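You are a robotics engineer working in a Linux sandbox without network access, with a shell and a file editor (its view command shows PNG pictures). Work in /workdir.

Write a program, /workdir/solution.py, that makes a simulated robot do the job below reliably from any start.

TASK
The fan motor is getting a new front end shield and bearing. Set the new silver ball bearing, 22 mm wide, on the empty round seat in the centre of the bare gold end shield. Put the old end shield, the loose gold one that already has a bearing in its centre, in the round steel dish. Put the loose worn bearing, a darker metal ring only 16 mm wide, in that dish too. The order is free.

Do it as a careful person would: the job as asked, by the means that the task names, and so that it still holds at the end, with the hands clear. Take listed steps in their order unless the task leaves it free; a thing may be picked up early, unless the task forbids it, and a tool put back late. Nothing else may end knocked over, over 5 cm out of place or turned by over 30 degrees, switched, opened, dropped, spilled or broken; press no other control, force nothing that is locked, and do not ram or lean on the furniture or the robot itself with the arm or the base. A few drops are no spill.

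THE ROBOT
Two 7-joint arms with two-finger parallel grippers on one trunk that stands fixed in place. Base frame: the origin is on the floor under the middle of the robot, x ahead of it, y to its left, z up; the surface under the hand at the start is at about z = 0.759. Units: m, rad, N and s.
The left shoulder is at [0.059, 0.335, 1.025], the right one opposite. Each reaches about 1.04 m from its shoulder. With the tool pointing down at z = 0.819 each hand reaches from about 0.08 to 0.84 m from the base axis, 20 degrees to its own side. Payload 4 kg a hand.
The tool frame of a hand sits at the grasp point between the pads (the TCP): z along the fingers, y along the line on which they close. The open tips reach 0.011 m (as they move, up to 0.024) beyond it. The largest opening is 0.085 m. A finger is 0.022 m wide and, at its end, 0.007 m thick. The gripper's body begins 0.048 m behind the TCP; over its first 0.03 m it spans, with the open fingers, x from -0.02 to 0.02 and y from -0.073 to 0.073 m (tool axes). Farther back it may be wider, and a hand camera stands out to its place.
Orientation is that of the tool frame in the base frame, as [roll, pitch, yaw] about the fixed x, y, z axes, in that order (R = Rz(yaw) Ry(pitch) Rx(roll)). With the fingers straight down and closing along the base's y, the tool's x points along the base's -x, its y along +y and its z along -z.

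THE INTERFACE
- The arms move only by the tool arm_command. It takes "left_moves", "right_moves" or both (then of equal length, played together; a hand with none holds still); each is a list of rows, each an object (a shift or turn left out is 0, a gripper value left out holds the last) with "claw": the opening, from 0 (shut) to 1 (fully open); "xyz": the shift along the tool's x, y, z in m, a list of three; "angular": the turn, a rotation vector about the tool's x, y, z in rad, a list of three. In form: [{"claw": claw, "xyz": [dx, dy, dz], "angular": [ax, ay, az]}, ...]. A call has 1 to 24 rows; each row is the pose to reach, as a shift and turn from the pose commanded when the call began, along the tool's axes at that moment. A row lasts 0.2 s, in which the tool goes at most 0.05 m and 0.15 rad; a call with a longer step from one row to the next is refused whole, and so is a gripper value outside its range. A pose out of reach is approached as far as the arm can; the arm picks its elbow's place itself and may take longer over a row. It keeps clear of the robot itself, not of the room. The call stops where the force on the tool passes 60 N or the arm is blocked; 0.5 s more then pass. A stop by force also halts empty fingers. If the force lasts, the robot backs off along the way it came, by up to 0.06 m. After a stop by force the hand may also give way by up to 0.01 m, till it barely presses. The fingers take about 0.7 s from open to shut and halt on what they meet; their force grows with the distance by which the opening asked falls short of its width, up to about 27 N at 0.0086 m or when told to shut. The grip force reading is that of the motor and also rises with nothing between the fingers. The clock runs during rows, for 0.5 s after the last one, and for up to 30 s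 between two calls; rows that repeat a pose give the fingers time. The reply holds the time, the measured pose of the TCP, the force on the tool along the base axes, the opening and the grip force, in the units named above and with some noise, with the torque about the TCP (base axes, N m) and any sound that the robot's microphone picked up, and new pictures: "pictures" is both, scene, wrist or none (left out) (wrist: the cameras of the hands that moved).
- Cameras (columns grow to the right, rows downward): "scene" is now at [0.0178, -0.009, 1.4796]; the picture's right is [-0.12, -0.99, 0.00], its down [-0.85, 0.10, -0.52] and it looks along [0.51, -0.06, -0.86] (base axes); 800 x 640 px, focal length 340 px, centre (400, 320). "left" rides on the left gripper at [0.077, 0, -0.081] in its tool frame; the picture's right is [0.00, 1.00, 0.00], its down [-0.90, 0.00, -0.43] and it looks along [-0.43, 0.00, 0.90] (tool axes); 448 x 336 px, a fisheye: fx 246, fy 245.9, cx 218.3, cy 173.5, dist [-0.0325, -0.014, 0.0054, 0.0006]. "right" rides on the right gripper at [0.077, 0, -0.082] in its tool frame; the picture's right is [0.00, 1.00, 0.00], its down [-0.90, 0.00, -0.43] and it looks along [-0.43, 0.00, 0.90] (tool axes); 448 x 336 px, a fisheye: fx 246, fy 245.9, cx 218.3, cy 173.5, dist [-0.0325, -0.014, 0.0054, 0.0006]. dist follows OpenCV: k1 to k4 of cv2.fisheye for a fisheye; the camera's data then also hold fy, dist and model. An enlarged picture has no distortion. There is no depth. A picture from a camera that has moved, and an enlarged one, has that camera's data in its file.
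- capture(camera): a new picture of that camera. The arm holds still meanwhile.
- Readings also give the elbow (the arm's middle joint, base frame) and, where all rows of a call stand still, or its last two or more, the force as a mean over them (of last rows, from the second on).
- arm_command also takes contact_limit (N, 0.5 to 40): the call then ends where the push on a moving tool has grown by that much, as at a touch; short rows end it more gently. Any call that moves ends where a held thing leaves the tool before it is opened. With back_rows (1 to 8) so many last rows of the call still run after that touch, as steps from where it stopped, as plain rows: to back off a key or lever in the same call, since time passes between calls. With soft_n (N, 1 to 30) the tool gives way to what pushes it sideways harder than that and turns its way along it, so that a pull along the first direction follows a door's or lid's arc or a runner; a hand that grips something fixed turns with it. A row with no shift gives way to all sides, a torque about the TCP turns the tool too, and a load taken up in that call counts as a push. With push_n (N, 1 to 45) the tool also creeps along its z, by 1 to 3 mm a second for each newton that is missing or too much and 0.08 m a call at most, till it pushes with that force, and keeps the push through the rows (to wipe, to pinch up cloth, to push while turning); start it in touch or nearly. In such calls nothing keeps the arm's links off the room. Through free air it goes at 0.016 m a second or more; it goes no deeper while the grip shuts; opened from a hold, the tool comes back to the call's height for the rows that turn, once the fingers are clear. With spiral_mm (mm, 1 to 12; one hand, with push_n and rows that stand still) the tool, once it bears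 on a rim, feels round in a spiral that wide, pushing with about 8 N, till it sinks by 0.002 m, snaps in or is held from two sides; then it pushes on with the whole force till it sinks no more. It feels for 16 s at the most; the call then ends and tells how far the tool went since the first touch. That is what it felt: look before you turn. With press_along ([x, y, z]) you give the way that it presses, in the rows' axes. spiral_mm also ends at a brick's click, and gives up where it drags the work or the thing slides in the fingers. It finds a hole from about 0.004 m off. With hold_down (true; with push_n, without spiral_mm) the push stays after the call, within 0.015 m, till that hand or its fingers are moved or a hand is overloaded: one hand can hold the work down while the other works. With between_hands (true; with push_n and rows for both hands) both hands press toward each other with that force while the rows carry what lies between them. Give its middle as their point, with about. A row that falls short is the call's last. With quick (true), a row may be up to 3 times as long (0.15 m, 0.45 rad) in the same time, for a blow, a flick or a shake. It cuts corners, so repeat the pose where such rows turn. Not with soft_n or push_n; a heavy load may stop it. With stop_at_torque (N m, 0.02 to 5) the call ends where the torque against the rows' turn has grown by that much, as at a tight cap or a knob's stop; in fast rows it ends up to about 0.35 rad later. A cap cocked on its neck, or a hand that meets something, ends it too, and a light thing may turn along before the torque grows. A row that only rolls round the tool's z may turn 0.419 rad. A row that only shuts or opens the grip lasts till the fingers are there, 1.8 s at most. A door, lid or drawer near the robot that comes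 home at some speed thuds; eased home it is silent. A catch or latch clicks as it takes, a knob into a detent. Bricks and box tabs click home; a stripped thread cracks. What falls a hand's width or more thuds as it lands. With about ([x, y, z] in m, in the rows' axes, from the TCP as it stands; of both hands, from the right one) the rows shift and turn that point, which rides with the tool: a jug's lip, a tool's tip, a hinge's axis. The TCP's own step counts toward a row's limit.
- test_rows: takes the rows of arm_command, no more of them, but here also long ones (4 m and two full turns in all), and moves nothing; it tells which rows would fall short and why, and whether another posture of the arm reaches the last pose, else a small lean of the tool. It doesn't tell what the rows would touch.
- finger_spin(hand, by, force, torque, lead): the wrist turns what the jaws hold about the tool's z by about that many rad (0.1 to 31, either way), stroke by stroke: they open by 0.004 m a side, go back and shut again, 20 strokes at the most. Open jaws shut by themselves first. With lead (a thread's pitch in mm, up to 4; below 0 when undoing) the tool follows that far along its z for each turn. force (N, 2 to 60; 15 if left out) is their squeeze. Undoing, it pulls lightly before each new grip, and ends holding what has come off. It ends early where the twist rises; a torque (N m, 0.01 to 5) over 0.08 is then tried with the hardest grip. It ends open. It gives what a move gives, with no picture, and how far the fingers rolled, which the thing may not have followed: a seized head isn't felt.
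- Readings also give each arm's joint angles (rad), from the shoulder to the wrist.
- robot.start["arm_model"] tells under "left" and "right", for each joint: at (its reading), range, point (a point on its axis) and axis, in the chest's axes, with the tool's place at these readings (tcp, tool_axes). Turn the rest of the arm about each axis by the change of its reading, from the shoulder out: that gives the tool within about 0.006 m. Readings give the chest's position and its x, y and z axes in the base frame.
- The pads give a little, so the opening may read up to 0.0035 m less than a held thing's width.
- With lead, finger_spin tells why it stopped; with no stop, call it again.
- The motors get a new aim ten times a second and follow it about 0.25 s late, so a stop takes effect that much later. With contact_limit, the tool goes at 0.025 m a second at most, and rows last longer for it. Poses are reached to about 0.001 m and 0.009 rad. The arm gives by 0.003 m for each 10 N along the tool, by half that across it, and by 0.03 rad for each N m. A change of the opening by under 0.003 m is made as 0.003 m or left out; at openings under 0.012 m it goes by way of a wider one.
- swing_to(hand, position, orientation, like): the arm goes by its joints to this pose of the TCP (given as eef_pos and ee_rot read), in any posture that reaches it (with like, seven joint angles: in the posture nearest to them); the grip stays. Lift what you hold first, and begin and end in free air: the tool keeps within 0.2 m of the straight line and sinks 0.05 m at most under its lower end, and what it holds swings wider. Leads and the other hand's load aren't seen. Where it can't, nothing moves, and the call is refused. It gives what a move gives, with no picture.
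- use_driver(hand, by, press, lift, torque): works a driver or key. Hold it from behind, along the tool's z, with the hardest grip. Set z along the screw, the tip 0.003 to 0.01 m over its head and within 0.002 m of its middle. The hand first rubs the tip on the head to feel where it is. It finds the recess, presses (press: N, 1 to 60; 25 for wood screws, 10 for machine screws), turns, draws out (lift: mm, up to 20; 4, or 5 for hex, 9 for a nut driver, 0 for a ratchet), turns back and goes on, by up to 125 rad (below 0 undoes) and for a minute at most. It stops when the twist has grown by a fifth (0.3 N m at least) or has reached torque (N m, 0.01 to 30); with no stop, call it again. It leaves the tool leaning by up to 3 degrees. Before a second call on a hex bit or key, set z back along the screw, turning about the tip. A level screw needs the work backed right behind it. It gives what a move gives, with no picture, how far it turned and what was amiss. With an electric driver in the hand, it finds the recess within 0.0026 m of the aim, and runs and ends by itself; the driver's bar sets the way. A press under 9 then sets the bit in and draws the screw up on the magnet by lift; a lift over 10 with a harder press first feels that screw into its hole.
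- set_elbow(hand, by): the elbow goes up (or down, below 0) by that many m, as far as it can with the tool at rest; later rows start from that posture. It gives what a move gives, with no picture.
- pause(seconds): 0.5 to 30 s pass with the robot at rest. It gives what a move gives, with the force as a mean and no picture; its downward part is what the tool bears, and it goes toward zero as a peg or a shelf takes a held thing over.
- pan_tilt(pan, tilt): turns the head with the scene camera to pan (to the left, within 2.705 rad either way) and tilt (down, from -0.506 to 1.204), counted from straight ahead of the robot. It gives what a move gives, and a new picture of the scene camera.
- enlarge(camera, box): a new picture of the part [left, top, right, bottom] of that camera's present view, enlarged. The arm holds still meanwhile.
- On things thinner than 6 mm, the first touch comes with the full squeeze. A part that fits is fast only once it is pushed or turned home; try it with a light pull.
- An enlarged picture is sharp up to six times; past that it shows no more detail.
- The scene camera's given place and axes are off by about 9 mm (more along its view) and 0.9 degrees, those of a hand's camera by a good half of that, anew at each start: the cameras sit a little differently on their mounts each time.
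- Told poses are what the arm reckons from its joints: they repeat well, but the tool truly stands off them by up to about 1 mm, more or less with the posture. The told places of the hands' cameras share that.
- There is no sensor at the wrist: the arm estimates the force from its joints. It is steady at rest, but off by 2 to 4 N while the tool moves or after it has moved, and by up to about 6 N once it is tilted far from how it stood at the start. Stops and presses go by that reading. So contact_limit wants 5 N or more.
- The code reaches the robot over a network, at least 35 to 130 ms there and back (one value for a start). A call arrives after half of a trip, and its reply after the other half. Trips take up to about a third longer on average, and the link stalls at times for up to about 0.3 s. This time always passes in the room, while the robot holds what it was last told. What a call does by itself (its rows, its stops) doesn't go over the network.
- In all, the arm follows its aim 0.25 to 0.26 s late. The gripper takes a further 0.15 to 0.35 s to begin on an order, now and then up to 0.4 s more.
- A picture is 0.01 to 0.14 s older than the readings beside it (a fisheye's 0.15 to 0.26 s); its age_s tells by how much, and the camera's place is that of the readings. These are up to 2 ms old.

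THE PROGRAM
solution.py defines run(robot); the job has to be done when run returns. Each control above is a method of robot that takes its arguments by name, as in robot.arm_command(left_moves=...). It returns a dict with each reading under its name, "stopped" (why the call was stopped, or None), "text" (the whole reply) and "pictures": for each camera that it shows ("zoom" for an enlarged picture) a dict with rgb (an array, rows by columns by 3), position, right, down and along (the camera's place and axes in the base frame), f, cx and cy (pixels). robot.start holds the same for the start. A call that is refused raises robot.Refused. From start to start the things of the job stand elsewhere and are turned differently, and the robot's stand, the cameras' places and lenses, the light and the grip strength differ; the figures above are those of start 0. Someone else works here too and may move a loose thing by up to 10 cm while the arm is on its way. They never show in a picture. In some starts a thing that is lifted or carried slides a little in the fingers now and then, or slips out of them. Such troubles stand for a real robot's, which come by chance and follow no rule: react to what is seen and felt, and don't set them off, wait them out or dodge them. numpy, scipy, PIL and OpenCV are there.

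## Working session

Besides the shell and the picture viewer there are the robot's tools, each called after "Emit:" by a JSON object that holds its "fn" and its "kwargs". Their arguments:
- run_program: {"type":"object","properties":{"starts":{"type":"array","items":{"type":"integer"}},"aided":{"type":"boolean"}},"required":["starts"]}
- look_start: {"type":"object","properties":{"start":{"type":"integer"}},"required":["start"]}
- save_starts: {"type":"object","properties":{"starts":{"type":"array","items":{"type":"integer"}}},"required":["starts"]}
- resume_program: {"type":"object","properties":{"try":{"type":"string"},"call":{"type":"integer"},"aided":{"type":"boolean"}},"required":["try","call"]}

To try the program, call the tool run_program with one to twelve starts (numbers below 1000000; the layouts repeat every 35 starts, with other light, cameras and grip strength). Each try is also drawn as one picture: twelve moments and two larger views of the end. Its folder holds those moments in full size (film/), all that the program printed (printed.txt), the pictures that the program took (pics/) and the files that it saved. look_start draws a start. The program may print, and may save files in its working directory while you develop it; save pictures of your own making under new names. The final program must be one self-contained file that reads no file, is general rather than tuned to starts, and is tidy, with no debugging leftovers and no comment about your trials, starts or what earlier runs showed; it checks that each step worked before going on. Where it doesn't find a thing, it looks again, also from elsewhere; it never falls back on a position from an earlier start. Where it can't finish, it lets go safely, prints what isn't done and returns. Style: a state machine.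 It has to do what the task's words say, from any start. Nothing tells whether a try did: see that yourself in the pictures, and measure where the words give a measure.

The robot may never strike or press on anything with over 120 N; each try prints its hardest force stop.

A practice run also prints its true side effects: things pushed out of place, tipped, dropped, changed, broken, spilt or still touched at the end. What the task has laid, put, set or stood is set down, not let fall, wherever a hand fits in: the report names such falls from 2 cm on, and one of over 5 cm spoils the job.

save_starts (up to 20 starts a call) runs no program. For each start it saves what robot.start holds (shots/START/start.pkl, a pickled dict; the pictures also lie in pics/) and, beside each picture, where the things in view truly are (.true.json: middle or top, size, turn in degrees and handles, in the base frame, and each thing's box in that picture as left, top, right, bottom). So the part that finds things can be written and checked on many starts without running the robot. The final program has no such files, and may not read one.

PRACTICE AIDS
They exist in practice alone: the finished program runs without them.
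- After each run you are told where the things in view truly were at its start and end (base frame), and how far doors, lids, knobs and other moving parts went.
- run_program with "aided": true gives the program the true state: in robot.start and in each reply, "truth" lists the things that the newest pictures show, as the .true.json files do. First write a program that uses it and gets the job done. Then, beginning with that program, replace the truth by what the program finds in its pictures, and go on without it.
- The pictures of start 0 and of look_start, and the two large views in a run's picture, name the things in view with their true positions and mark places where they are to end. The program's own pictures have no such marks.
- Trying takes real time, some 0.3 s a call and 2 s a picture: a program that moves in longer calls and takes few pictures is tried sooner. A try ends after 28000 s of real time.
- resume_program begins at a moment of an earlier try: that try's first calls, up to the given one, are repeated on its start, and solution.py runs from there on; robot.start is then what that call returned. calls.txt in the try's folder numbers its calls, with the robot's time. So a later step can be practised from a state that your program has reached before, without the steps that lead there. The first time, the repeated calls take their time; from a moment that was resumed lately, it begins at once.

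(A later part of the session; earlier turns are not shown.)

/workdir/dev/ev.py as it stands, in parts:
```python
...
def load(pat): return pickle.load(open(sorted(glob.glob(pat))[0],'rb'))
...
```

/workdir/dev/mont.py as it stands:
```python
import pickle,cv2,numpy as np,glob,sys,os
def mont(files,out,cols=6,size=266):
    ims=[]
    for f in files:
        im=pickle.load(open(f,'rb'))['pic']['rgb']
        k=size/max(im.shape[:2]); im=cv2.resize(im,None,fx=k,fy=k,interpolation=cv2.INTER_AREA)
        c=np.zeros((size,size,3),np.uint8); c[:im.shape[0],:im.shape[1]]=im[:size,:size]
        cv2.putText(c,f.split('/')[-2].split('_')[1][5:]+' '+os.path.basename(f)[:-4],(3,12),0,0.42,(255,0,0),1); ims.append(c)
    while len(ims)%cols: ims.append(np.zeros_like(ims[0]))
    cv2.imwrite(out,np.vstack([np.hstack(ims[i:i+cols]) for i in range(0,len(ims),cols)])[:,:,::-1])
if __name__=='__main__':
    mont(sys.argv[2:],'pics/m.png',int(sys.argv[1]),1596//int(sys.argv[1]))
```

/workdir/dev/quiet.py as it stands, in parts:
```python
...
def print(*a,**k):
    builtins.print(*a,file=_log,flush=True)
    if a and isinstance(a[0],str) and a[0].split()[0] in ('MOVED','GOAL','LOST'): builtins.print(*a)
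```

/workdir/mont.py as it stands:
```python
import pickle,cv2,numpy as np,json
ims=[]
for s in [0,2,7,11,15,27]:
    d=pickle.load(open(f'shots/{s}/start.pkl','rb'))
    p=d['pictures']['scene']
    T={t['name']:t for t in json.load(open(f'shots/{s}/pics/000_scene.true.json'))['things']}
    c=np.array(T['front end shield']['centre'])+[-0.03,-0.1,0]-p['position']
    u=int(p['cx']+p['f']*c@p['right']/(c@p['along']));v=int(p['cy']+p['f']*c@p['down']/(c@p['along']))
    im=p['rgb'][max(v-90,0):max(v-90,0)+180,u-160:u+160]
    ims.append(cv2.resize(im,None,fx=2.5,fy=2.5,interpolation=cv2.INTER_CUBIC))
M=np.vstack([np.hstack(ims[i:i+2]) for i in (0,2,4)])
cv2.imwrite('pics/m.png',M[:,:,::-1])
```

Emit:
{"fn": "run_program", "kwargs": {"starts": [19,21,22,23,24,25,26,28,29,30,32,34], "aided": true}}

```text
start 19: the program ran to its end; ended at 187 s after 127 calls; force stops 0; side effects: none; picture: runs/012_start19/film.png
truly, at the start (base frame, m): worn bearing middle [0.777, 0.142, 0.763], turned -90.0 degrees; steel parts dish middle [0.662, -0.184, 0.781], turned 77.0 degrees; front end shield middle [0.79, 0.051, 0.772], turned -38.0 degrees; dish top [0.662, -0.184, 0.774], turned 77.0 degrees; new ball bearing middle [0.644, 0.14, 0.763], turned -151.0 degrees; bearing seat top [0.645, 0.03, 0.767], turned -90.0 degrees; bare end shield middle [0.645, 0.03, 0.772], turned -90.0 degrees; left front guard clip middle [0.798, 0.242, 0.838], turned to 90.0 degrees (shut 0.0, open 90.0); motor cover middle [0.864, 0.186, 0.865], turned -3.0 degrees; plain yoke clamp middle [0.718, -0.071, 0.763], turned 22.0 degrees
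truly, at the end (base frame, m): worn bearing middle [0.692, -0.209, 0.777], turned -115.0 degrees; steel parts dish middle [0.662, -0.184, 0.781], turned 77.0 degrees; front end shield middle [0.658, -0.174, 0.786], turned -40.0 degrees; dish top [0.662, -0.184, 0.774], turned 77.0 degrees; new ball bearing middle [0.645, 0.03, 0.771], turned -161.0 degrees; bearing seat top [0.645, 0.03, 0.767], turned -90.0 degrees
truly, parts that move: left front guard clip turns from 0 (shut) to 90 (open) degrees: 90 at the start, 90 to 90 on the way, 90 at the end; right front guard clip turns from 0 (shut) to 90 (open) degrees: 90 at the start, 90 to 90 on the way, 90 at the end; rotor shaft turns from 0 (shut) to 360 (open) degrees: 0 at the start, 0 to 0 on the way, 0 at the end
cal:Non gra:wor gra:old gra:new t187 seat off 0.1

start 21: the program ran to its end; ended at 210 s after 137 calls; force stops 0; side effects: none; picture: runs/012_start21/film.png
truly, at the start (base frame, m): worn bearing middle [0.777, 0.192, 0.763], turned -90.0 degrees; steel parts dish middle [0.665, -0.12, 0.781], turned -90.0 degrees; front end shield middle [0.79, 0.101, 0.772], turned -38.0 degrees; dish top [0.665, -0.12, 0.774], turned -90.0 degrees; new ball bearing middle [0.629, 0.166, 0.763], turned -11.0 degrees; bearing seat top [0.637, 0.09, 0.767], turned 104.0 degrees; bare end shield middle [0.637, 0.09, 0.772], turned 104.0 degrees; steel-bushed yoke clamp middle [0.782, -0.254, 0.763], turned -40.0 degrees; plain yoke clamp middle [0.718, -0.021, 0.763], turned 22.0 degrees; cross-head screwdriver middle [0.855, -0.172, 0.771], turned 43.0 degrees; meter switch middle [0.666, -0.51, 0.782], turned to 0.0 degrees (shut 0.0, open 90.0)
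truly, at the end (base frame, m): worn bearing middle [0.696, -0.143, 0.777], turned -129.0 degrees; steel parts dish middle [0.665, -0.12, 0.781], turned -90.0 degrees; front end shield middle [0.657, -0.113, 0.786], turned -37.0 degrees; dish top [0.665, -0.12, 0.774], turned -90.0 degrees; new ball bearing middle [0.637, 0.09, 0.771], turned -17.0 degrees; bearing seat top [0.637, 0.09, 0.767], turned 104.0 degrees
truly, parts that move: meter switch turns from 0 (shut) to 90 (open) degrees: 0 at the start, 0 to 0 on the way, 0 at the end; left front guard clip turns from 0 (shut) to 90 (open) degrees: 90 at the start, 90 to 90 on the way, 90 at the end; right front guard clip turns from 0 (shut) to 90 (open) degrees: 90 at the start, 90 to 90 on the way, 90 at the end; rotor shaft turns from 0 (shut) to 360 (open) degrees: 0 at the start, 0 to 0 on the way, 0 at the end
cal:Non gra:wor gra:old Dropped(grasp#62) gra:old gra:new t210 seat off 0.1

start 22: the program ran to its end; ended at 242 s after 157 calls; force stops 0; side effects: none; picture: runs/012_start22/film.png
truly, at the start (base frame, m): steel parts dish middle [0.645, -0.227, 0.781], turned -96.0 degrees; front end shield middle [0.79, 0.051, 0.772], turned -38.0 degrees; dish top [0.645, -0.227, 0.774], turned -96.0 degrees; new ball bearing middle [0.67, 0.141, 0.763], turned -66.0 degrees; bearing seat top [0.645, 0.03, 0.767], turned -90.0 degrees; bare end shield middle [0.645, 0.03, 0.772], turned -90.0 degrees; plain yoke clamp middle [0.718, -0.071, 0.763], turned 22.0 degrees
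truly, at the end (base frame, m): worn bearing middle [0.674, -0.254, 0.777], turned -119.0 degrees; steel parts dish middle [0.645, -0.227, 0.781], turned -96.0 degrees; front end shield middle [0.637, -0.218, 0.786], turned -44.0 degrees; dish top [0.645, -0.227, 0.774], turned -96.0 degrees; new ball bearing middle [0.67, 0.141, 0.763], turned -66.0 degrees; bearing seat top [0.645, 0.03, 0.767], turned -90.0 degrees
truly, parts that move: right front guard clip turns from 0 (shut) to 90 (open) degrees: 90 at the start, 90 to 90 on the way, 90 at the end; rotor shaft turns from 0 (shut) to 360 (open) degrees: 0 at the start, 0 to 0 on the way, 0 at the end; left back guard clip turns from 0 (shut) to 90 (open) degrees: 15 at the start, 15 to 15 on the way, 15 at the end
Not done: the new bearing isn't seen in its place in the bare end shield: the new bearing was not found.
cal:Non Missing(calibrate#16) sea:new cal:Non Missing(calibrate#28) sea:new cal:Non Missing(calibrate#40) sea:new cal:Non Missing(calibrate#52) sea:new cal:Non Missing(calibrate#64) sea:new cal:Non Missing(calibrate#76) sea:new gra:wor Missing(inspect#110) sea:old gra:old t242

start 23: the program ran to its end; ended at 188 s after 129 calls; force stops 0; side effects: none; picture: runs/012_start23/film.png
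truly, at the start (base frame, m): worn bearing middle [0.716, 0.137, 0.763], turned 18.0 degrees; steel parts dish middle [0.605, -0.203, 0.781], turned -79.0 degrees; front end shield middle [0.74, 0.051, 0.772], turned -38.0 degrees; dish top [0.605, -0.203, 0.774], turned -79.0 degrees; new ball bearing middle [0.608, 0.145, 0.763], turned -169.0 degrees; bearing seat top [0.595, 0.03, 0.767], turned -90.0 degrees; plain yoke clamp middle [0.668, -0.071, 0.763], turned 22.0 degrees; bare end shield middle [0.595, 0.03, 0.772], turned -90.0 degrees; steel-bushed yoke clamp middle [0.732, -0.304, 0.763], turned -40.0 degrees; cross-head screwdriver middle [0.805, -0.222, 0.771], turned 43.0 degrees; green motor lead middle [0.816, -0.153, 0.768]; left front guard clip middle [0.748, 0.242, 0.838], turned to 90.0 degrees (shut 0.0, open 90.0); base cap middle [0.826, -0.271, 0.764], turned -90.0 degrees
truly, at the end (base frame, m): worn bearing middle [0.633, -0.23, 0.777], turned -23.0 degrees; steel parts dish middle [0.605, -0.203, 0.781], turned -79.0 degrees; front end shield middle [0.595, -0.2, 0.786], turned -45.0 degrees; dish top [0.605, -0.203, 0.774], turned -79.0 degrees; new ball bearing middle [0.595, 0.031, 0.771], turned -179.0 degrees; bearing seat top [0.595, 0.031, 0.767], turned -90.0 degrees; meter switch middle [0.616, -0.56, 0.782], turned to 0.0 degrees (shut 0.0, open 90.0)
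truly, parts that move: left front guard clip turns from 0 (shut) to 90 (open) degrees: 90 at the start, 90 to 90 on the way, 90 at the end; meter switch turns from 0 (shut) to 90 (open) degrees: 0 at the start, 0 to 0 on the way, 0 at the end; right front guard clip turns from 0 (shut) to 90 (open) degrees: 90 at the start, 90 to 90 on the way, 90 at the end; rotor shaft turns from 0 (shut) to 360 (open) degrees: 0 at the start, 0 to 0 on the way, 0 at the end
cal:Non gra:wor gra:old gra:new t188 seat off 0.2

start 24: the program ran to its end; ended at 257 s after 153 calls; force stops 0; side effects: none; picture: runs/012_start24/film.png
truly, at the start (base frame, m): worn bearing middle [0.769, 0.187, 0.763], turned 13.0 degrees; steel parts dish middle [0.665, -0.12, 0.781], turned -90.0 degrees; front end shield middle [0.79, 0.101, 0.772], turned -38.0 degrees; dish top [0.665, -0.12, 0.774], turned -90.0 degrees; new ball bearing middle [0.652, 0.175, 0.763], turned 51.0 degrees; bearing seat top [0.645, 0.08, 0.767], turned -90.0 degrees; bare end shield middle [0.645, 0.08, 0.772], turned -90.0 degrees; left front guard clip middle [0.798, 0.292, 0.838], turned to 90.0 degrees (shut 0.0, open 90.0); motor cover middle [0.864, 0.236, 0.865], turned -3.0 degrees
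truly, at the end (base frame, m): worn bearing middle [0.697, -0.143, 0.777], turned -22.0 degrees; steel parts dish middle [0.665, -0.12, 0.781], turned -90.0 degrees; front end shield middle [0.659, -0.099, 0.786], turned -32.0 degrees; dish top [0.665, -0.12, 0.774], turned -90.0 degrees; new ball bearing middle [0.645, 0.08, 0.771], turned 44.0 degrees; bearing seat top [0.645, 0.08, 0.767], turned -90.0 degrees
truly, parts that move: left front guard clip turns from 0 (shut) to 90 (open) degrees: 90 at the start, 90 to 90 on the way, 90 at the end; right front guard clip turns from 0 (shut) to 90 (open) degrees: 90 at the start, 90 to 90 on the way, 90 at the end; rotor shaft turns from 0 (shut) to 360 (open) degrees: 0 at the start, 0 to 0 on the way, 0 at the end
cal:Non gra:wor gra:old Dropped(carry#70) Missing(inspect#80) sea:old gra:old Dropped(carry#100) gra:new t257 seat off 0.1

start 25: the program ran to its end; ended at 185 s after 127 calls; force stops 0; side effects: none; picture: runs/012_start25/film.png
truly, at the start (base frame, m): steel parts dish middle [0.615, -0.12, 0.781], turned -90.0 degrees; front end shield middle [0.74, 0.101, 0.772], turned -38.0 degrees; dish top [0.615, -0.12, 0.774], turned -90.0 degrees; new ball bearing middle [0.565, 0.179, 0.763], turned -117.0 degrees; bearing seat top [0.586, 0.096, 0.767], turned -155.0 degrees; bare end shield middle [0.586, 0.096, 0.772], turned -155.0 degrees; left front guard clip middle [0.748, 0.292, 0.838], turned to 90.0 degrees (shut 0.0, open 90.0); motor cover middle [0.814, 0.236, 0.865], turned -3.0 degrees; plain yoke clamp middle [0.668, -0.021, 0.763], turned 22.0 degrees; motor cowl middle [0.851, 0.205, 0.815], turned -95.0 degrees
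truly, at the end (base frame, m): worn bearing middle [0.645, -0.143, 0.777], turned -108.0 degrees; steel parts dish middle [0.615, -0.12, 0.781], turned -90.0 degrees; front end shield middle [0.607, -0.112, 0.786], turned -22.0 degrees; dish top [0.615, -0.12, 0.774], turned -90.0 degrees; new ball bearing middle [0.586, 0.096, 0.771], turned -127.0 degrees; bearing seat top [0.586, 0.096, 0.767], turned -155.0 degrees; meter switch middle [0.616, -0.51, 0.782], turned to 0.0 degrees (shut 0.0, open 90.0); left front guard clip middle [0.748, 0.292, 0.838], turned to 90.0 degrees (shut 0.0, open 90.0)
truly, parts that move: left front guard clip turns from 0 (shut) to 90 (open) degrees: 90 at the start, 90 to 90 on the way, 90 at the end; meter switch turns from 0 (shut) to 90 (open) degrees: 0 at the start, 0 to 0 on the way, 0 at the end; right front guard clip turns from 0 (shut) to 90 (open) degrees: 90 at the start, 90 to 90 on the way, 90 at the end; rotor shaft turns from 0 (shut) to 360 (open) degrees: 0 at the start, 0 to 0 on the way, 0 at the end
cal:Non gra:wor gra:old gra:new t185 seat off 0.2

start 26: the program ran to its end; ended at 462 s after 303 calls; force stops 0; side effects: none; picture: runs/012_start26/film.png
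truly, at the start (base frame, m): steel parts dish middle [0.615, -0.17, 0.781], turned -90.0 degrees; front end shield middle [0.74, 0.051, 0.772], turned -38.0 degrees; dish top [0.615, -0.17, 0.774], turned -90.0 degrees; new ball bearing middle [0.601, 0.134, 0.763], turned 23.0 degrees; bearing seat top [0.589, 0.041, 0.767], turned -110.0 degrees; bare end shield middle [0.589, 0.041, 0.772], turned -110.0 degrees; left front guard clip middle [0.748, 0.242, 0.838], turned to 90.0 degrees (shut 0.0, open 90.0); plain yoke clamp middle [0.668, -0.071, 0.763], turned 22.0 degrees
truly, at the end (base frame, m): worn bearing middle [0.644, -0.196, 0.777], turned -150.0 degrees; steel parts dish middle [0.615, -0.17, 0.781], turned -90.0 degrees; front end shield middle [0.607, -0.162, 0.786], turned -42.0 degrees; dish top [0.615, -0.17, 0.774], turned -90.0 degrees; new ball bearing middle [0.599, 0.119, 0.763], turned -57.0 degrees; bearing seat top [0.589, 0.041, 0.767], turned -110.0 degrees; meter switch middle [0.616, -0.56, 0.782], turned to 0.0 degrees (shut 0.0, open 90.0)
truly, parts that move: left front guard clip turns from 0 (shut) to 90 (open) degrees: 90 at the start, 90 to 90 on the way, 90 at the end; meter switch turns from 0 (shut) to 90 (open) degrees: 0 at the start, 0 to 0 on the way, 0 at the end; right front guard clip turns from 0 (shut) to 90 (open) degrees: 90 at the start, 90 to 90 on the way, 90 at the end; rotor shaft turns from 0 (shut) to 360 (open) degrees: 0 at the start, 0 to 0 on the way, 0 at the end
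Not done: the new bearing isn't seen in its place in the bare end shield: the new bearing was not found.
cal:Non gra:wor gra:old gra:new Dropped(grasp#100) Missing(inspect#110) sea:new Missing(inspect#162) sea:new Missing(inspect#205) sea:new t462

start 28: the program ran to its end; ended at 187 s after 125 calls; force stops 0; side effects: none; picture: runs/012_start28/film.png
truly, at the start (base frame, m): worn bearing middle [0.767, 0.14, 0.763], turned 42.0 degrees; steel parts dish middle [0.665, -0.17, 0.781], turned -90.0 degrees; front end shield middle [0.79, 0.051, 0.772], turned -38.0 degrees; dish top [0.665, -0.17, 0.774], turned -90.0 degrees; new ball bearing middle [0.65, 0.119, 0.763], turned -176.0 degrees; bearing seat top [0.638, 0.043, 0.767], turned 164.0 degrees; bare end shield middle [0.638, 0.043, 0.772], turned 164.0 degrees
truly, at the end (base frame, m): worn bearing middle [0.688, -0.189, 0.777], turned 15.0 degrees; steel parts dish middle [0.665, -0.17, 0.781], turned -90.0 degrees; front end shield middle [0.651, -0.159, 0.786], turned -40.0 degrees; dish top [0.665, -0.17, 0.774], turned -90.0 degrees; new ball bearing middle [0.638, 0.044, 0.771], turned -170.0 degrees; bearing seat top [0.638, 0.044, 0.767], turned 164.0 degrees
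truly, parts that move: right front guard clip turns from 0 (shut) to 90 (open) degrees: 90 at the start, 90 to 90 on the way, 90 at the end; rotor shaft turns from 0 (shut) to 360 (open) degrees: 0 at the start, 0 to 0 on the way, 0 at the end
cal:Non gra:wor gra:old gra:new t187 seat off 0.2

start 29: the program ran to its end; ended at 295 s after 170 calls; force stops 0; side effects: none; picture: runs/012_start29/film.png
truly, at the start (base frame, m): steel parts dish middle [0.665, -0.22, 0.781], turned -90.0 degrees; front end shield middle [0.79, 0.001, 0.772], turned -38.0 degrees; dish top [0.665, -0.22, 0.774], turned -90.0 degrees; new ball bearing middle [0.64, 0.082, 0.763], turned 46.0 degrees; bearing seat top [0.645, -0.02, 0.767], turned -90.0 degrees; bare end shield middle [0.645, -0.02, 0.772], turned -90.0 degrees; left front guard clip middle [0.798, 0.192, 0.838], turned to 90.0 degrees (shut 0.0, open 90.0)
truly, at the end (base frame, m): worn bearing middle [0.694, -0.247, 0.777], turned 177.0 degrees; steel parts dish middle [0.665, -0.22, 0.781], turned -90.0 degrees; front end shield middle [0.657, -0.212, 0.786], turned -42.0 degrees; dish top [0.665, -0.22, 0.774], turned -90.0 degrees; new ball bearing middle [0.645, -0.021, 0.771], turned 43.0 degrees; bearing seat top [0.645, -0.021, 0.767], turned -90.0 degrees
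truly, parts that move: left front guard clip turns from 0 (shut) to 90 (open) degrees: 90 at the start, 90 to 90 on the way, 90 at the end; right front guard clip turns from 0 (shut) to 90 (open) degrees: 90 at the start, 90 to 90 on the way, 90 at the end; rotor shaft turns from 0 (shut) to 360 (open) degrees: 0 at the start, 0 to 0 on the way, 0 at the end
cal:Non gra:wor gra:old Dropped(carry#66) Missing(inspect#76) sea:old gra:old Dropped(grasp#96) gra:old gra:new t295 seat off 0.2

start 30: the program ran to its end; ended at 189 s after 126 calls; force stops 0; side effects: none; picture: runs/012_start30/film.png
truly, at the start (base frame, m): worn bearing middle [0.727, 0.192, 0.763], turned -90.0 degrees; steel parts dish middle [0.603, -0.159, 0.781], turned 1.0 degrees; front end shield middle [0.74, 0.101, 0.772], turned -38.0 degrees; dish top [0.603, -0.159, 0.774], turned 1.0 degrees; new ball bearing middle [0.61, 0.18, 0.763], turned -90.0 degrees; bearing seat top [0.582, 0.089, 0.767], turned 95.0 degrees; bare end shield middle [0.582, 0.089, 0.772], turned 95.0 degrees; left front guard clip middle [0.748, 0.292, 0.838], turned to 90.0 degrees (shut 0.0, open 90.0); motor cover middle [0.814, 0.236, 0.865], turned -3.0 degrees; plain yoke clamp middle [0.668, -0.021, 0.763], turned 22.0 degrees; motor cowl middle [0.85, 0.206, 0.815], turned -95.0 degrees; right front guard clip middle [0.854, 0.122, 0.815], turned to 90.0 degrees (shut 0.0, open 90.0); rear fan guard middle [0.889, 0.26, 0.835], turned -89.0 degrees
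truly, at the end (base frame, m): worn bearing middle [0.632, -0.186, 0.777], turned -131.0 degrees; steel parts dish middle [0.603, -0.159, 0.781], turned 1.0 degrees; front end shield middle [0.596, -0.151, 0.786], turned -42.0 degrees; dish top [0.603, -0.159, 0.774], turned 1.0 degrees; new ball bearing middle [0.582, 0.089, 0.771], turned -100.0 degrees; bearing seat top [0.582, 0.089, 0.767], turned 95.0 degrees; meter switch middle [0.616, -0.51, 0.782], turned to 0.0 degrees (shut 0.0, open 90.0); left front guard clip middle [0.748, 0.292, 0.838], turned to 90.0 degrees (shut 0.0, open 90.0)
truly, parts that move: left front guard clip turns from 0 (shut) to 90 (open) degrees: 90 at the start, 90 to 90 on the way, 90 at the end; right front guard clip turns from 0 (shut) to 90 (open) degrees: 90 at the start, 90 to 90 on the way, 90 at the end; meter switch turns from 0 (shut) to 90 (open) degrees: 0 at the start, 0 to 0 on the way, 0 at the end; rotor shaft turns from 0 (shut) to 360 (open) degrees: 0 at the start, 0 to 0 on the way, 0 at the end
cal:Non gra:wor gra:old gra:new t189 seat off 0.1

start 32: the program ran to its end; ended at 1187 s after 906 calls; force stops 0; side effects: spare shield was pushed out of place; picture: runs/012_start32/film.png
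truly, at the start (base frame, m): steel parts dish middle [0.665, -0.12, 0.781], turned -90.0 degrees; front end shield middle [0.79, 0.101, 0.772], turned -38.0 degrees; dish top [0.665, -0.12, 0.774], turned -90.0 degrees; new ball bearing middle [0.681, 0.191, 0.763], turned -11.0 degrees; bearing seat top [0.658, 0.097, 0.767], turned -150.0 degrees; bare end shield middle [0.658, 0.097, 0.772], turned -150.0 degrees
truly, at the end (base frame, m): worn bearing middle [0.697, -0.144, 0.777], turned -143.0 degrees; steel parts dish middle [0.665, -0.12, 0.781], turned -90.0 degrees; front end shield middle [0.657, -0.113, 0.786], turned -37.0 degrees; dish top [0.665, -0.12, 0.774], turned -90.0 degrees; new ball bearing middle [0.36, -0.149, 0.77], turned -43.0 degrees; bearing seat top [0.36, -0.149, 0.766], turned 173.0 degrees; bare end shield middle [0.36, -0.149, 0.771], turned 173.0 degrees
truly, parts that move: left front guard clip turns from 0 (shut) to 90 (open) degrees: 90 at the start, 90 to 90 on the way, 90 at the end; right front guard clip turns from 0 (shut) to 90 (open) degrees: 90 at the start, 90 to 90 on the way, 90 at the end; rotor shaft turns from 0 (shut) to 360 (open) degrees: 0 at the start, 0 to 0 on the way, 0 at the end; meter switch turns from 0 (shut) to 90 (open) degrees: 0 at the start, 0 to 0 on the way, 0 at the end
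Not done: the new bearing isn't seen in its place in the bare end shield: the bare end shield was not found.
cal:Non gra:wor gra:old gra:new gra:new Missing(carry#149) lay:new lay:new lay:new lay:new lay:new lay:new lay:new lay:new lay:new lay:new lay:new lay:new lay:new lay:new lay:new lay:new lay:new lay:new lay:new lay:new lay:new lay:new lay:new lay:new lay:new lay:new lay:new lay:new lay:new lay:new lay:new lay:new lay:new lay:new lay:new lay:new lay:new lay:new lay:new lay:new lay:new lay:new lay:new lay:new lay:new lay:new lay:new lay:new lay:new lay:new lay:new lay:new lay:new lay:new lay:new lay:new lay:new lay:new lay:new lay:new lay:new lay:new lay:new lay:new lay:new lay:new lay:new lay:new lay:new lay:new lay:new lay:new lay:new lay:new lay:new lay:new lay:new lay:new lay:new lay:new lay:new lay:new lay:new lay:new lay:new lay:new lay:new lay:new lay:new lay:new lay:new lay:new lay:new lay:new Dropped(lay_aside#811) Missing(inspect#818) sea:bar t1187

start 34: the program ran to its end; ended at 194 s after 124 calls; force stops 0; side effects: none; picture: runs/012_start34/film.png
truly, at the start (base frame, m): worn bearing middle [0.759, 0.183, 0.763], turned -136.0 degrees; steel parts dish middle [0.673, -0.18, 0.781], turned -85.0 degrees; front end shield middle [0.79, 0.101, 0.772], turned -38.0 degrees; dish top [0.673, -0.18, 0.774], turned -85.0 degrees; new ball bearing middle [0.682, 0.171, 0.763], turned -13.0 degrees; bearing seat top [0.66, 0.084, 0.767], turned -139.0 degrees; bare end shield middle [0.66, 0.084, 0.772], turned -139.0 degrees; left front guard clip middle [0.798, 0.292, 0.838], turned to 90.0 degrees (shut 0.0, open 90.0); motor cover middle [0.864, 0.236, 0.865], turned -3.0 degrees; plain yoke clamp middle [0.718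, -0.021, 0.763], turned 22.0 degrees
truly, at the end (base frame, m): worn bearing middle [0.696, -0.2, 0.777], turned -164.0 degrees; steel parts dish middle [0.673, -0.18, 0.781], turned -85.0 degrees; front end shield middle [0.66, -0.168, 0.786], turned -41.0 degrees; dish top [0.673, -0.18, 0.774], turned -85.0 degrees; new ball bearing middle [0.66, 0.084, 0.771], turned -21.0 degrees; bearing seat top [0.66, 0.084, 0.767], turned -139.0 degrees
truly, parts that move: left front guard clip turns from 0 (shut) to 90 (open) degrees: 90 at the start, 90 to 90 on the way, 90 at the end; right front guard clip turns from 0 (shut) to 90 (open) degrees: 90 at the start, 90 to 90 on the way, 90 at the end; rotor shaft turns from 0 (shut) to 360 (open) degrees: 0 at the start, 0 to 0 on the way, 0 at the end
cal:Non gra:wor gra:old gra:new t194 seat off 0.2
```

```bash
cd /workdir; echo 22; grep -v '^   see [a-z ]*$' runs/012_start22/log.txt | cut -c1-170 | head -42; echo; grep -v '^   #' runs/012_start22/log.txt | awk '/INSPECT old/{f=1} f' | head -24 | cut -c1-170
```

```text
22
== PREPARE None t0 #0
   #1 t3.5 arm 0  [0.437  0.1431 1.1083] rot [ 0.   -3.14] w 0.0853 f [-1.  0.  1.] q6 1.53 el [0.17 0.32 1.43] 
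   #2 t5.1 arm 5  [0.3293 0.1434 1.0502] rot [ 0.   -3.14] w 0.0853 f [ 1.  1. -0.] q6 1.29 el [0.09 0.33 1.44] 
   #3 t11.8 swi 0  [0.3703 0.4201 1.0197] rot [-0.26  0.  ] w 0.0853 f [-0.  0. -1.] q6 0.92 el [0.02 0.33 1.44] 
== SURVEY None t12 #3
   view v007 scene [0.72  0.161 0.76 ] 0.22
   view v009 scene [ 0.72  -0.157  0.76 ] 0.22
   see dish [ 0.626  -0.2239  0.7535] q0.70 sl2 err [-19.    3.1  -6.5] tilt 0
   see bare end shield [0.6209 0.0238 0.7604] q0.55 sl3 err [-24.1  -6.2   0.4] tilt 0
   see bare end shield [0.6218 0.024  0.7593] q0.52 sl3 err [-23.2  -6.   -0.7] tilt 0
   see new bearing [0.76   0.0458 0.76  ] q0.66 sl0 err [ 90.  -95.2  -0. ] tilt 0 [0.6452 0.1313 0.76  ] q0.66 sl0 err [-24.8  -9.7  -0. ] tilt 0
   see new bearing [0.7599 0.0458 0.76  ] q0.65 sl0 err [ 89.9 -95.2  -0. ] tilt 0
   see worn bearing [0.7454 0.1314 0.76  ] q0.59 sl0 err [-31.6 -10.6  -0. ] tilt 0 [0.6453 0.1314 0.76  ] q0.51 sl0 err [-131.7  -10.6    0. ] tilt 0
   see worn bearing [ 0.6836 -0.0732  0.76  ] q0.49 sl0 err [ -93.4 -215.2    0. ] tilt 0
== CALIBRATE None t16 #9
   #10 t33.4 arm 24  [0.7494 0.0486 0.9638] rot [-0.31 -0.39] w 0.0853 f [ 2.  1. -1.] q6 1.24 el [0.4  0.25 1.26] 
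   #11 t34.3 arm 1  [0.7496 0.0492 0.9362] rot [-0.31 -0.39] w 0.0853 f [2. 1. 0.] q6 1.16 el [0.4  0.25 1.26] 
   view v013 left [0.76  0.046 0.767] 0.051
   mount [-0.   0.  -0.3] [-0. -0. -0.] misfit 0.00 err [121.4 -90.2  -0. ] tilt 0
   #14 t38.6 arm 12  [0.7641 0.0439 0.8343] rot [-0.35  0.23] w 0.0853 f [1. 1. 1.] q6 1.05 el [0.41 0.19 1.21] 
   view v016 left [0.791 0.051 0.767] 0.036
   mount [7.3 1.8 1.5] [ 1.36 -1.15 -0.12] misfit 0.73 err [124.7 -93.7  -0. ] tilt 0
   !! Missing ('new bearing',)
== SEARCH None t40 #16
   #17 t42.8 arm 12  [0.7994 0.1095 0.9711] rot [-0.5 -0.3] w 0.0853 f [1. 0. 0.] q6 0.91 el [0.38 0.3  1.29] 
   view v019 left [0.845 0.097 0.76 ] 0.101
   see new bearing [0.7907 0.05   0.76  ] q0.89 sl0 err [120.7 -91.   -0. ] tilt 0 [0.7754 0.1433 0.7438] q0.68 sl1 err [105.4   2.3 -16.2] tilt 0
   #20 t46.5 arm 8  [0.7585 0.0613 0.8651] rot [-0.45 -0.37] w 0.0853 f [1. 1. 0.] q6 0.70 el [0.4  0.27 1.27] 
   view v022 left [0.791 0.05  0.767] 0.051
   see new bearing [0.7913 0.0499 0.76  ] q0.77 sl0 err [121.3 -91.1   0. ] tilt 0
== CHOOSE None t48 #22
== CALIBRATE None t48 #22
   #23 t49.6 arm 5  [0.7726 0.0561 0.9321] rot [-0.35 -0.38] w 0.0853 f [1. 1. 1.] q6 1.11 el [0.4  0.25 1.26] 
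   view v025 left [0.791 0.05  0.767] 0.051
   mount [-0.  -0.   0.7] [0. 0. 0.] misfit 0.00 err [121.  -90.7   0. ] tilt 0
   #26 t53.9 arm 12  [0.764  0.043  0.8336] rot [-0.35  0.23] w 0.0853 f [ 1. -0.  1.] q6 1.04 el [0.4  0.18 1.21] 
   view v028 left [0.791 0.05  0.767] 0.036
   mount [-3.1 -3.7  1.9] [-0.94 -0.23 -0.01] misfit 0.66 err [121.8 -86.5   0. ] tilt 0
   !! Missing ('new bearing',)
== SEARCH None t55 #28
   #29 t58.2 arm 12  [0.8065 0.114  0.9723] rot [-0.45 -0.28] w 0.0853 f [ 1.  2. -1.] q6 1.04 el [0.39 0.28 1.28] 
   view v031 left [0.842 0.104 0.76 ] 0.101

== INSPECT old end shield t161 #107
   view v110 left [ 0.648 -0.229  0.805] 0.114
   see dish [ 0.6468 -0.2284  0.7635] q0.92 sl1 err [ 1.8 -1.4  3.5] tilt 0
   !! Missing ('old end shield',)
== SEARCH old end shield t163 #110
   view v115 scene [0.72  0.161 0.76 ] 0.22
   view v117 scene [ 0.72  -0.157  0.76 ] 0.22
   see old end shield [0.7708 0.0465 0.7471] q0.42 sl2 err [-19.2  -4.5 -12.9] tilt 0
   view v121 left [0.771 0.047 0.771] 0.085
   see old end shield [0.792 0.05  0.762] q0.81 sl2 err [ 2. -1.  2.] tilt 0
== CHOOSE old end shield t187 #121
== INSPECT old end shield t187 #121
   view v124 left [ 0.648 -0.229  0.805] 0.114
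   see dish [ 0.6469 -0.2287  0.7633] q0.94 sl2 err [ 1.9 -1.7  3.3] tilt 0
   view v127 left [0.791 0.05  0.786] 0.085
   see old end shield [0.7914 0.0498 0.7623] q0.81 sl1 err [ 1.4 -1.2  2.3] tilt 0
== GRASP old end shield t197 #127
   grasp plan old end shield cost 2.8 open 0.085 [0.7891 0.0516 0.7898] tilt 23 az -38
   view v131 left [0.791 0.05  0.786] 0.057
   see old end shield [0.7912 0.0492 0.763 ] q0.93 sl1 err [ 1.2 -1.8  3. ] tilt 0
== CARRY old end shield t211 #135
   release plan old end shield cost 0.0 open 0.080 [ 0.6359 -0.2181  0.8052] tilt 24 az -44
   view v138 left [ 0.648 -0.23   0.805] 0.094
   see dish [ 0.6469 -0.2291  0.7632] q0.94 sl4 err [ 1.9 -2.1  3.2] tilt 0
```

```bash
cd /workdir; echo 32; awk '/INSPECT new/{f=1} f' runs/012_start32/log.txt | cut -c1-190 | head -90
```

```text
32
== INSPECT new bearing t131 #84
   #85 t134.2 arm 11  [0.6315 0.1129 0.8913] rot [-0.45 -0.37] w 0.0852 f [ 0. -2.  0.] q6 0.42 el [0.29 0.27 1.37] 
   view v087 left [0.664 0.1   0.78 ] 0.085
   see bare end shield [0.6596 0.0971 0.76  ] q0.91 sl0 err [1.6 0.1 0. ] tilt 0
   #88 t137.6 arm 5  [0.6486 0.1998 0.8646] rot [-0.45 -0.23] w 0.0852 f [ 2. -1.  0.] q6 0.34 el [0.3  0.3  1.36] 
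   view v090 left [0.682 0.191 0.767] 0.051
   see new bearing [0.6824 0.1912 0.76  ] q1.00 sl0 err [ 1.4  0.2 -0. ] tilt 0
== GRASP new bearing t139 #90
   grasp plan new bearing cost 2.5 open 0.036 [0.6825 0.1912 0.7866] tilt 13 az -13
   #91 t141.4 arm 5  [0.6699 0.1945 0.8461] rot [-0.22 -0.23] w 0.0364 f [ 1. -2.  1.] q6 0.76 el [0.35 0.29 1.32] 
   #92 t143.9 arm 10 8 [0.6789 0.1921 0.7993] rot [-0.22 -0.23] w 0.0364 f [ 1. -1.  2.] q6 0.68 el [0.38 0.28 1.3 ] 
   view v094 left [0.682 0.191 0.767] 0.023
   see new bearing [0.6823 0.1915 0.76  ] q1.00 sl0 err [ 1.3  0.5 -0. ] tilt 0
   #95 t146.8 arm 5 8 [0.6827 0.1908 0.7858] rot [-0.22 -0.23] w 0.0364 f [ 0. -1.  2.] q6 0.66 el [0.38 0.28 1.29] 
   #96 t147.6 arm 1  [0.6823 0.1921 0.7869] rot [-0.21 -0.22] w 0.0364 f [-0. -2.  0.] q6 0.68 el [0.39 0.28 1.29] 
   #97 t148.4 arm 1  [0.6822 0.1908 0.7875] rot [-0.22 -0.23] w 0.0364 f [ 0. -2.  1.] q6 0.66 el [0.38 0.28 1.29] 
   #98 t149.2 arm 1  [0.6826 0.1918 0.7856] rot [-0.22 -0.23] w 0.0364 f [ 0. -2.  1.] q6 0.66 el [0.39 0.28 1.29] 
   #99 t150.8 arm 3  [0.6829 0.1919 0.7863] rot [-0.22 -0.23] w 0.022 f [ 0. -1.  2.] q6 0.66 el [0.39 0.28 1.29] 
   #100 t152.4 arm 5  [0.6827 0.1917 0.841 ] rot [-0.22 -0.23] w 0.0212 f [ 0. -2. -0.] q6 0.78 el [0.36 0.29 1.31] 
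== CARRY new bearing t152 #100
   release plan new bearing cost 6.8 open 0.032 [0.6601 0.0969 0.7935] tilt 13 az -22
   #101 t154.1 arm 5  [0.6605 0.097  0.8406] rot [-0.22 -0.38] w 0.0212 f [ 0. -1.  1.] q6 0.80 el [0.36 0.24 1.31] 
   view v103 left [0.66  0.097 0.784] 0.065
   see bare end shield [0.659  0.0976 0.76  ] q0.91 sl0 err [1.  0.6 0. ] tilt 0
== SET_DOWN new bearing t155 #103
   view v105 left [0.66  0.097 0.822] 0.023
   hold [-6.6 -0.7 25.9] slant 0.7 err [1.1 1.  0.2] tilt 1
   release plan new bearing cost 8.6 open 0.032 [0.6591 0.0964 0.7939] tilt 13 az -22
   #106 t157.5 arm 1  [0.6586 0.0958 0.8419] rot [-0.23 -0.38] w 0.0212 f [-0. -1.  0.] q6 0.79 el [0.36 0.24 1.31] 
   #107 t159.7 arm 8 8 [0.6589 0.0968 0.8014] rot [-0.22 -0.38] w 0.0212 f [ 0. -1.  0.] q6 0.70 el [0.37 0.23 1.29] 
   #108 t161.7 arm 10 6 [0.6593 0.0961 0.7941] rot [-0.22 -0.38] w 0.0212 f [-0. -2.  2.] q6 0.68 el [0.37 0.23 1.29] stopped in row 8 (left hand): the force on the tool changed by as much a
   #109 t163.1 arm 3  [0.6592 0.0972 0.7938] rot [-0.22 -0.38] w 0.0324 f [ 0. -2.  1.] q6 0.68 el [0.37 0.23 1.29] 
   #110 t164.5 arm 4  [0.6586 0.0966 0.8424] rot [-0.23 -0.38] w 0.0324 f [ 0. -0.  0.] q6 0.79 el [0.36 0.24 1.31] 
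== CHOOSE new bearing t164 #110
== INSPECT new bearing t164 #110
   #111 t166.3 arm 6  [0.6276 0.1098 0.8947] rot [-0.44 -0.38] w 0.0852 f [ 0. -1.  1.] q6 0.44 el [0.29 0.27 1.37] 
   view v113 left [0.659 0.098 0.784] 0.085
   see bare end shield [0.6595 0.097  0.76  ] q0.91 sl0 err [ 1.5  0.  -0. ] tilt 0
   view v115 left [0.659 0.097 0.774] 0.031
   see new bearing [0.6573 0.0974 0.7672] q1.00 sl0 err [1.3 0.4 0.2] tilt 3
== GRASP new bearing t169 #115
   grasp plan new bearing cost 11.2 open 0.036 [0.6573 0.0974 0.7938] tilt 13 az -22
   #116 t172.3 arm 6  [0.6455 0.1027 0.854 ] rot [-0.22 -0.37] w 0.0364 f [ 1. -1.  1.] q6 0.79 el [0.35 0.25 1.32] 
   #117 t174.9 arm 10 8 [0.6545 0.099  0.807 ] rot [-0.22 -0.38] w 0.0364 f [ 0. -2.  1.] q6 0.71 el [0.37 0.24 1.3 ] 
   view v119 left [0.657 0.097 0.774] 0.023
   see new bearing [0.6569 0.0979 0.7679] q1.00 sl3 err [0.9 0.9 0.9] tilt 3
   #120 t177.8 arm 5 8 [0.6573 0.0975 0.7956] rot [-0.22 -0.38] w 0.0364 f [-1. -0.  4.] q6 0.69 el [0.37 0.24 1.29] 
   #121 t178.6 arm 1  [0.6573 0.0971 0.7945] rot [-0.22 -0.38] w 0.036 f [ 0. -1.  3.] q6 0.69 el [0.37 0.23 1.29] 
   #122 t179.3 arm 1  [0.6558 0.0993 0.7931] rot [-0.22 -0.37] w 0.036 f [-0. -1.  2.] q6 0.69 el [0.37 0.24 1.29] 
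   #123 t180.1 arm 1  [0.6575 0.097  0.7939] rot [-0.22 -0.38] w 0.036 f [-0. -1.  0.] q6 0.68 el [0.37 0.24 1.29] 
   #124 t182.5 arm 3  [0.6575 0.0971 0.7937] rot [-0.22 -0.38] w 0.0212 f [-0. -1.  1.] q6 0.68 el [0.37 0.24 1.29] 
   #125 t183.8 arm 4  [0.6574 0.0972 0.8413] rot [-0.22 -0.38] w 0.0212 f [-0. -2. -1.] q6 0.79 el [0.36 0.24 1.31] 
== CARRY new bearing t184 #125
   release plan new bearing cost 7.3 open 0.032 [0.659 0.097 0.793] tilt 16 az -22
   #126 t184.8 arm 1  [0.6593 0.0973 0.8404] rot [-0.27 -0.38] w 0.0212 f [ 0. -2. -1.] q6 0.69 el [0.35 0.24 1.32] 
   view v128 left [0.66  0.097 0.784] 0.065
   see bare end shield
   #129 t187.9 arm 5  [0.5664 0.1345 0.8409] rot [-0.27 -0.38] w 0.0212 f [ 0. -1.  1.] q6 0.49 el [0.3  0.26 1.37] 
   view v131 left [0.66  0.097 0.784] 0.165
   see bare end shield [0.5392 0.1467 0.7672] q0.52 sl0 err [-29.8  13.7 -37.8] tilt 3
== CARRY new bearing t189 #131
   release plan new bearing cost 7.4 open 0.032 [0.5387 0.1466 0.8003] tilt 16 az -21
   #132 t191.3 arm 2  [0.538  0.1466 0.8408] rot [-0.28 -0.38] w 0.0212 f [ 1. -1.  1.] q6 0.43 el [0.28 0.27 1.38] 
   view v134 left [0.539 0.147 0.791] 0.065
   see bare end shield
   #135 t194.4 arm 5  [0.4454 0.1826 0.8411] rot [-0.28 -0.38] w 0.0212 f [ 0. -2.  0.] q6 0.26 el [0.22 0.28 1.41] 
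   view v137 left [0.539 0.147 0.791] 0.165
   see bare end shield [0.4255 0.2101 0.7732] q0.42 sl0 err [-22.5  28.1 -31.8] tilt 3
== CARRY new bearing t196 #137
   release plan new bearing cost 9.8 open 0.032 [0.425  0.21   0.8062] tilt 16 az -19
   #138 t197.8 arm 2  [0.425  0.2097 0.8411] rot [-0.28 -0.33] w 0.0212 f [ 0. -0. -0.] q6 0.21 el [0.21 0.29 1.42] 
   view v140 left [0.425 0.21  0.797] 0.065
   see bare end shield
   #141 t201.0 arm 5  [0.3429 0.2378 0.8409] rot [-0.27 -0.33] w 0.0212 f [ 1. -2.  1.] q6 0.09 el [0.16 0.31 1.43] 
   view v143 left [0.425 0.21  0.797] 0.165
   see bare end shield [0.3102 0.252  0.76  ] q0.45 sl0 err [-35.8  15.  -45. ] tilt 3
== CARRY new bearing t202 #143
   release plan new bearing cost 15.1 open 0.032 [0.3098 0.2519 0.793 ] tilt 16 az -18
   #144 t204.0 arm 2  [0.3422 0.2377 0.8422] rot [-0.27 -0.33] w 0.0212 f [ 1. -2. -0.] q6 0.10 el [0.16 0.31 1.43] 
   view v146 left [0.31  0.252 0.784] 0.065
   see bare end shield
   #147 t206.4 arm 5  [0.342  0.2387 0.8415] rot [-0.27 -0.33] w 0.0212 f [ 1. -2. -1.] q6 0.11 el [0.16 0.32 1.43] 
   view v149 left [0.31  0.252 0.784] 0.165
   see bare end shield
   !! Missing ('bare end shield',)
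== LAY_ASIDE new bearing t208 #149
   view v151 left [0.342 0.239 0.823] 0.023
   hold [-3.9 -0.5 26.3] slant 3.0 err [0.5 0.3 0.2] tilt 3
   release plan new bearing cost 4.8 open 0.032 [0.48   0.1788 0.7865] tilt 13 az -20
   #152 t212.6 arm 8  [0.4801 0.1788 0.8412] rot [-0.23 -0.35] w 0.0212 f [ 1. -0.  0.] q6 0.44 el [0.27 0.33 1.39] 
```

```bash
cd /workdir; r=runs/012_start32; python3 dev/mont.py 4 $r/v103.pkl $r/v105.pkl $r/v113.pkl $r/v115.pkl $r/v119.pkl $r/v128.pkl $r/v151.pkl runs/012_start22/v007.pkl; python3 - <<'E'
import pickle
for v in ('v105','v115','v128'):
    d=pickle.load(open('runs/012_start32/%s.pkl'%v,'rb'))
    for k in ('new ball bearing','bare end shield','bearing seat'): print(v,{a:b for a,b in d['truth'][k].items() if a not in('box',)})
E
```

```text
v105 {'name': 'new ball bearing', 'centre': [0.659, 0.097, 0.818], 'size': [0.022, 0.022, 0.007], 'yaw': -6.0, 'tilt': 1, 'foot_top_z': [0.814, 0.822]}
v105 {'name': 'bare end shield', 'centre': [0.658, 0.097, 0.772], 'size': [0.071, 0.071, 0.024], 'yaw': -150.0, 'tilt': 0, 'foot_top_z': [0.76, 0.784]}
v105 {'name': 'bearing seat', 'top': [0.658, 0.097, 0.767], 'size': [0.024, 0.024], 'yaw': -150.0}
v115 {'name': 'new ball bearing', 'centre': [0.656, 0.097, 0.771], 'size': [0.022, 0.022, 0.007], 'yaw': -6.0, 'tilt': 3, 'foot_top_z': [0.767, 0.776]}
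v115 {'name': 'bare end shield', 'centre': [0.658, 0.097, 0.772], 'size': [0.071, 0.071, 0.024], 'yaw': -150.0, 'tilt': 0, 'foot_top_z': [0.76, 0.784]}
v115 {'name': 'bearing seat', 'top': [0.658, 0.097, 0.767], 'size': [0.024, 0.024], 'yaw': -150.0}
v128 {'name': 'new ball bearing', 'centre': [0.661, 0.096, 0.818], 'size': [0.022, 0.022, 0.007], 'yaw': -6.0, 'tilt': 3, 'foot_top_z': [0.814, 0.822]}
v128 {'name': 'bare end shield', 'centre': [0.661, 0.096, 0.819], 'size': [0.071, 0.071, 0.024], 'yaw': -150.0, 'tilt': 3, 'foot_top_z': [0.804, 0.833]}
v128 {'name': 'bearing seat', 'top': [0.662, 0.096, 0.814], 'size': [0.024, 0.024], 'yaw': -150.0}
```

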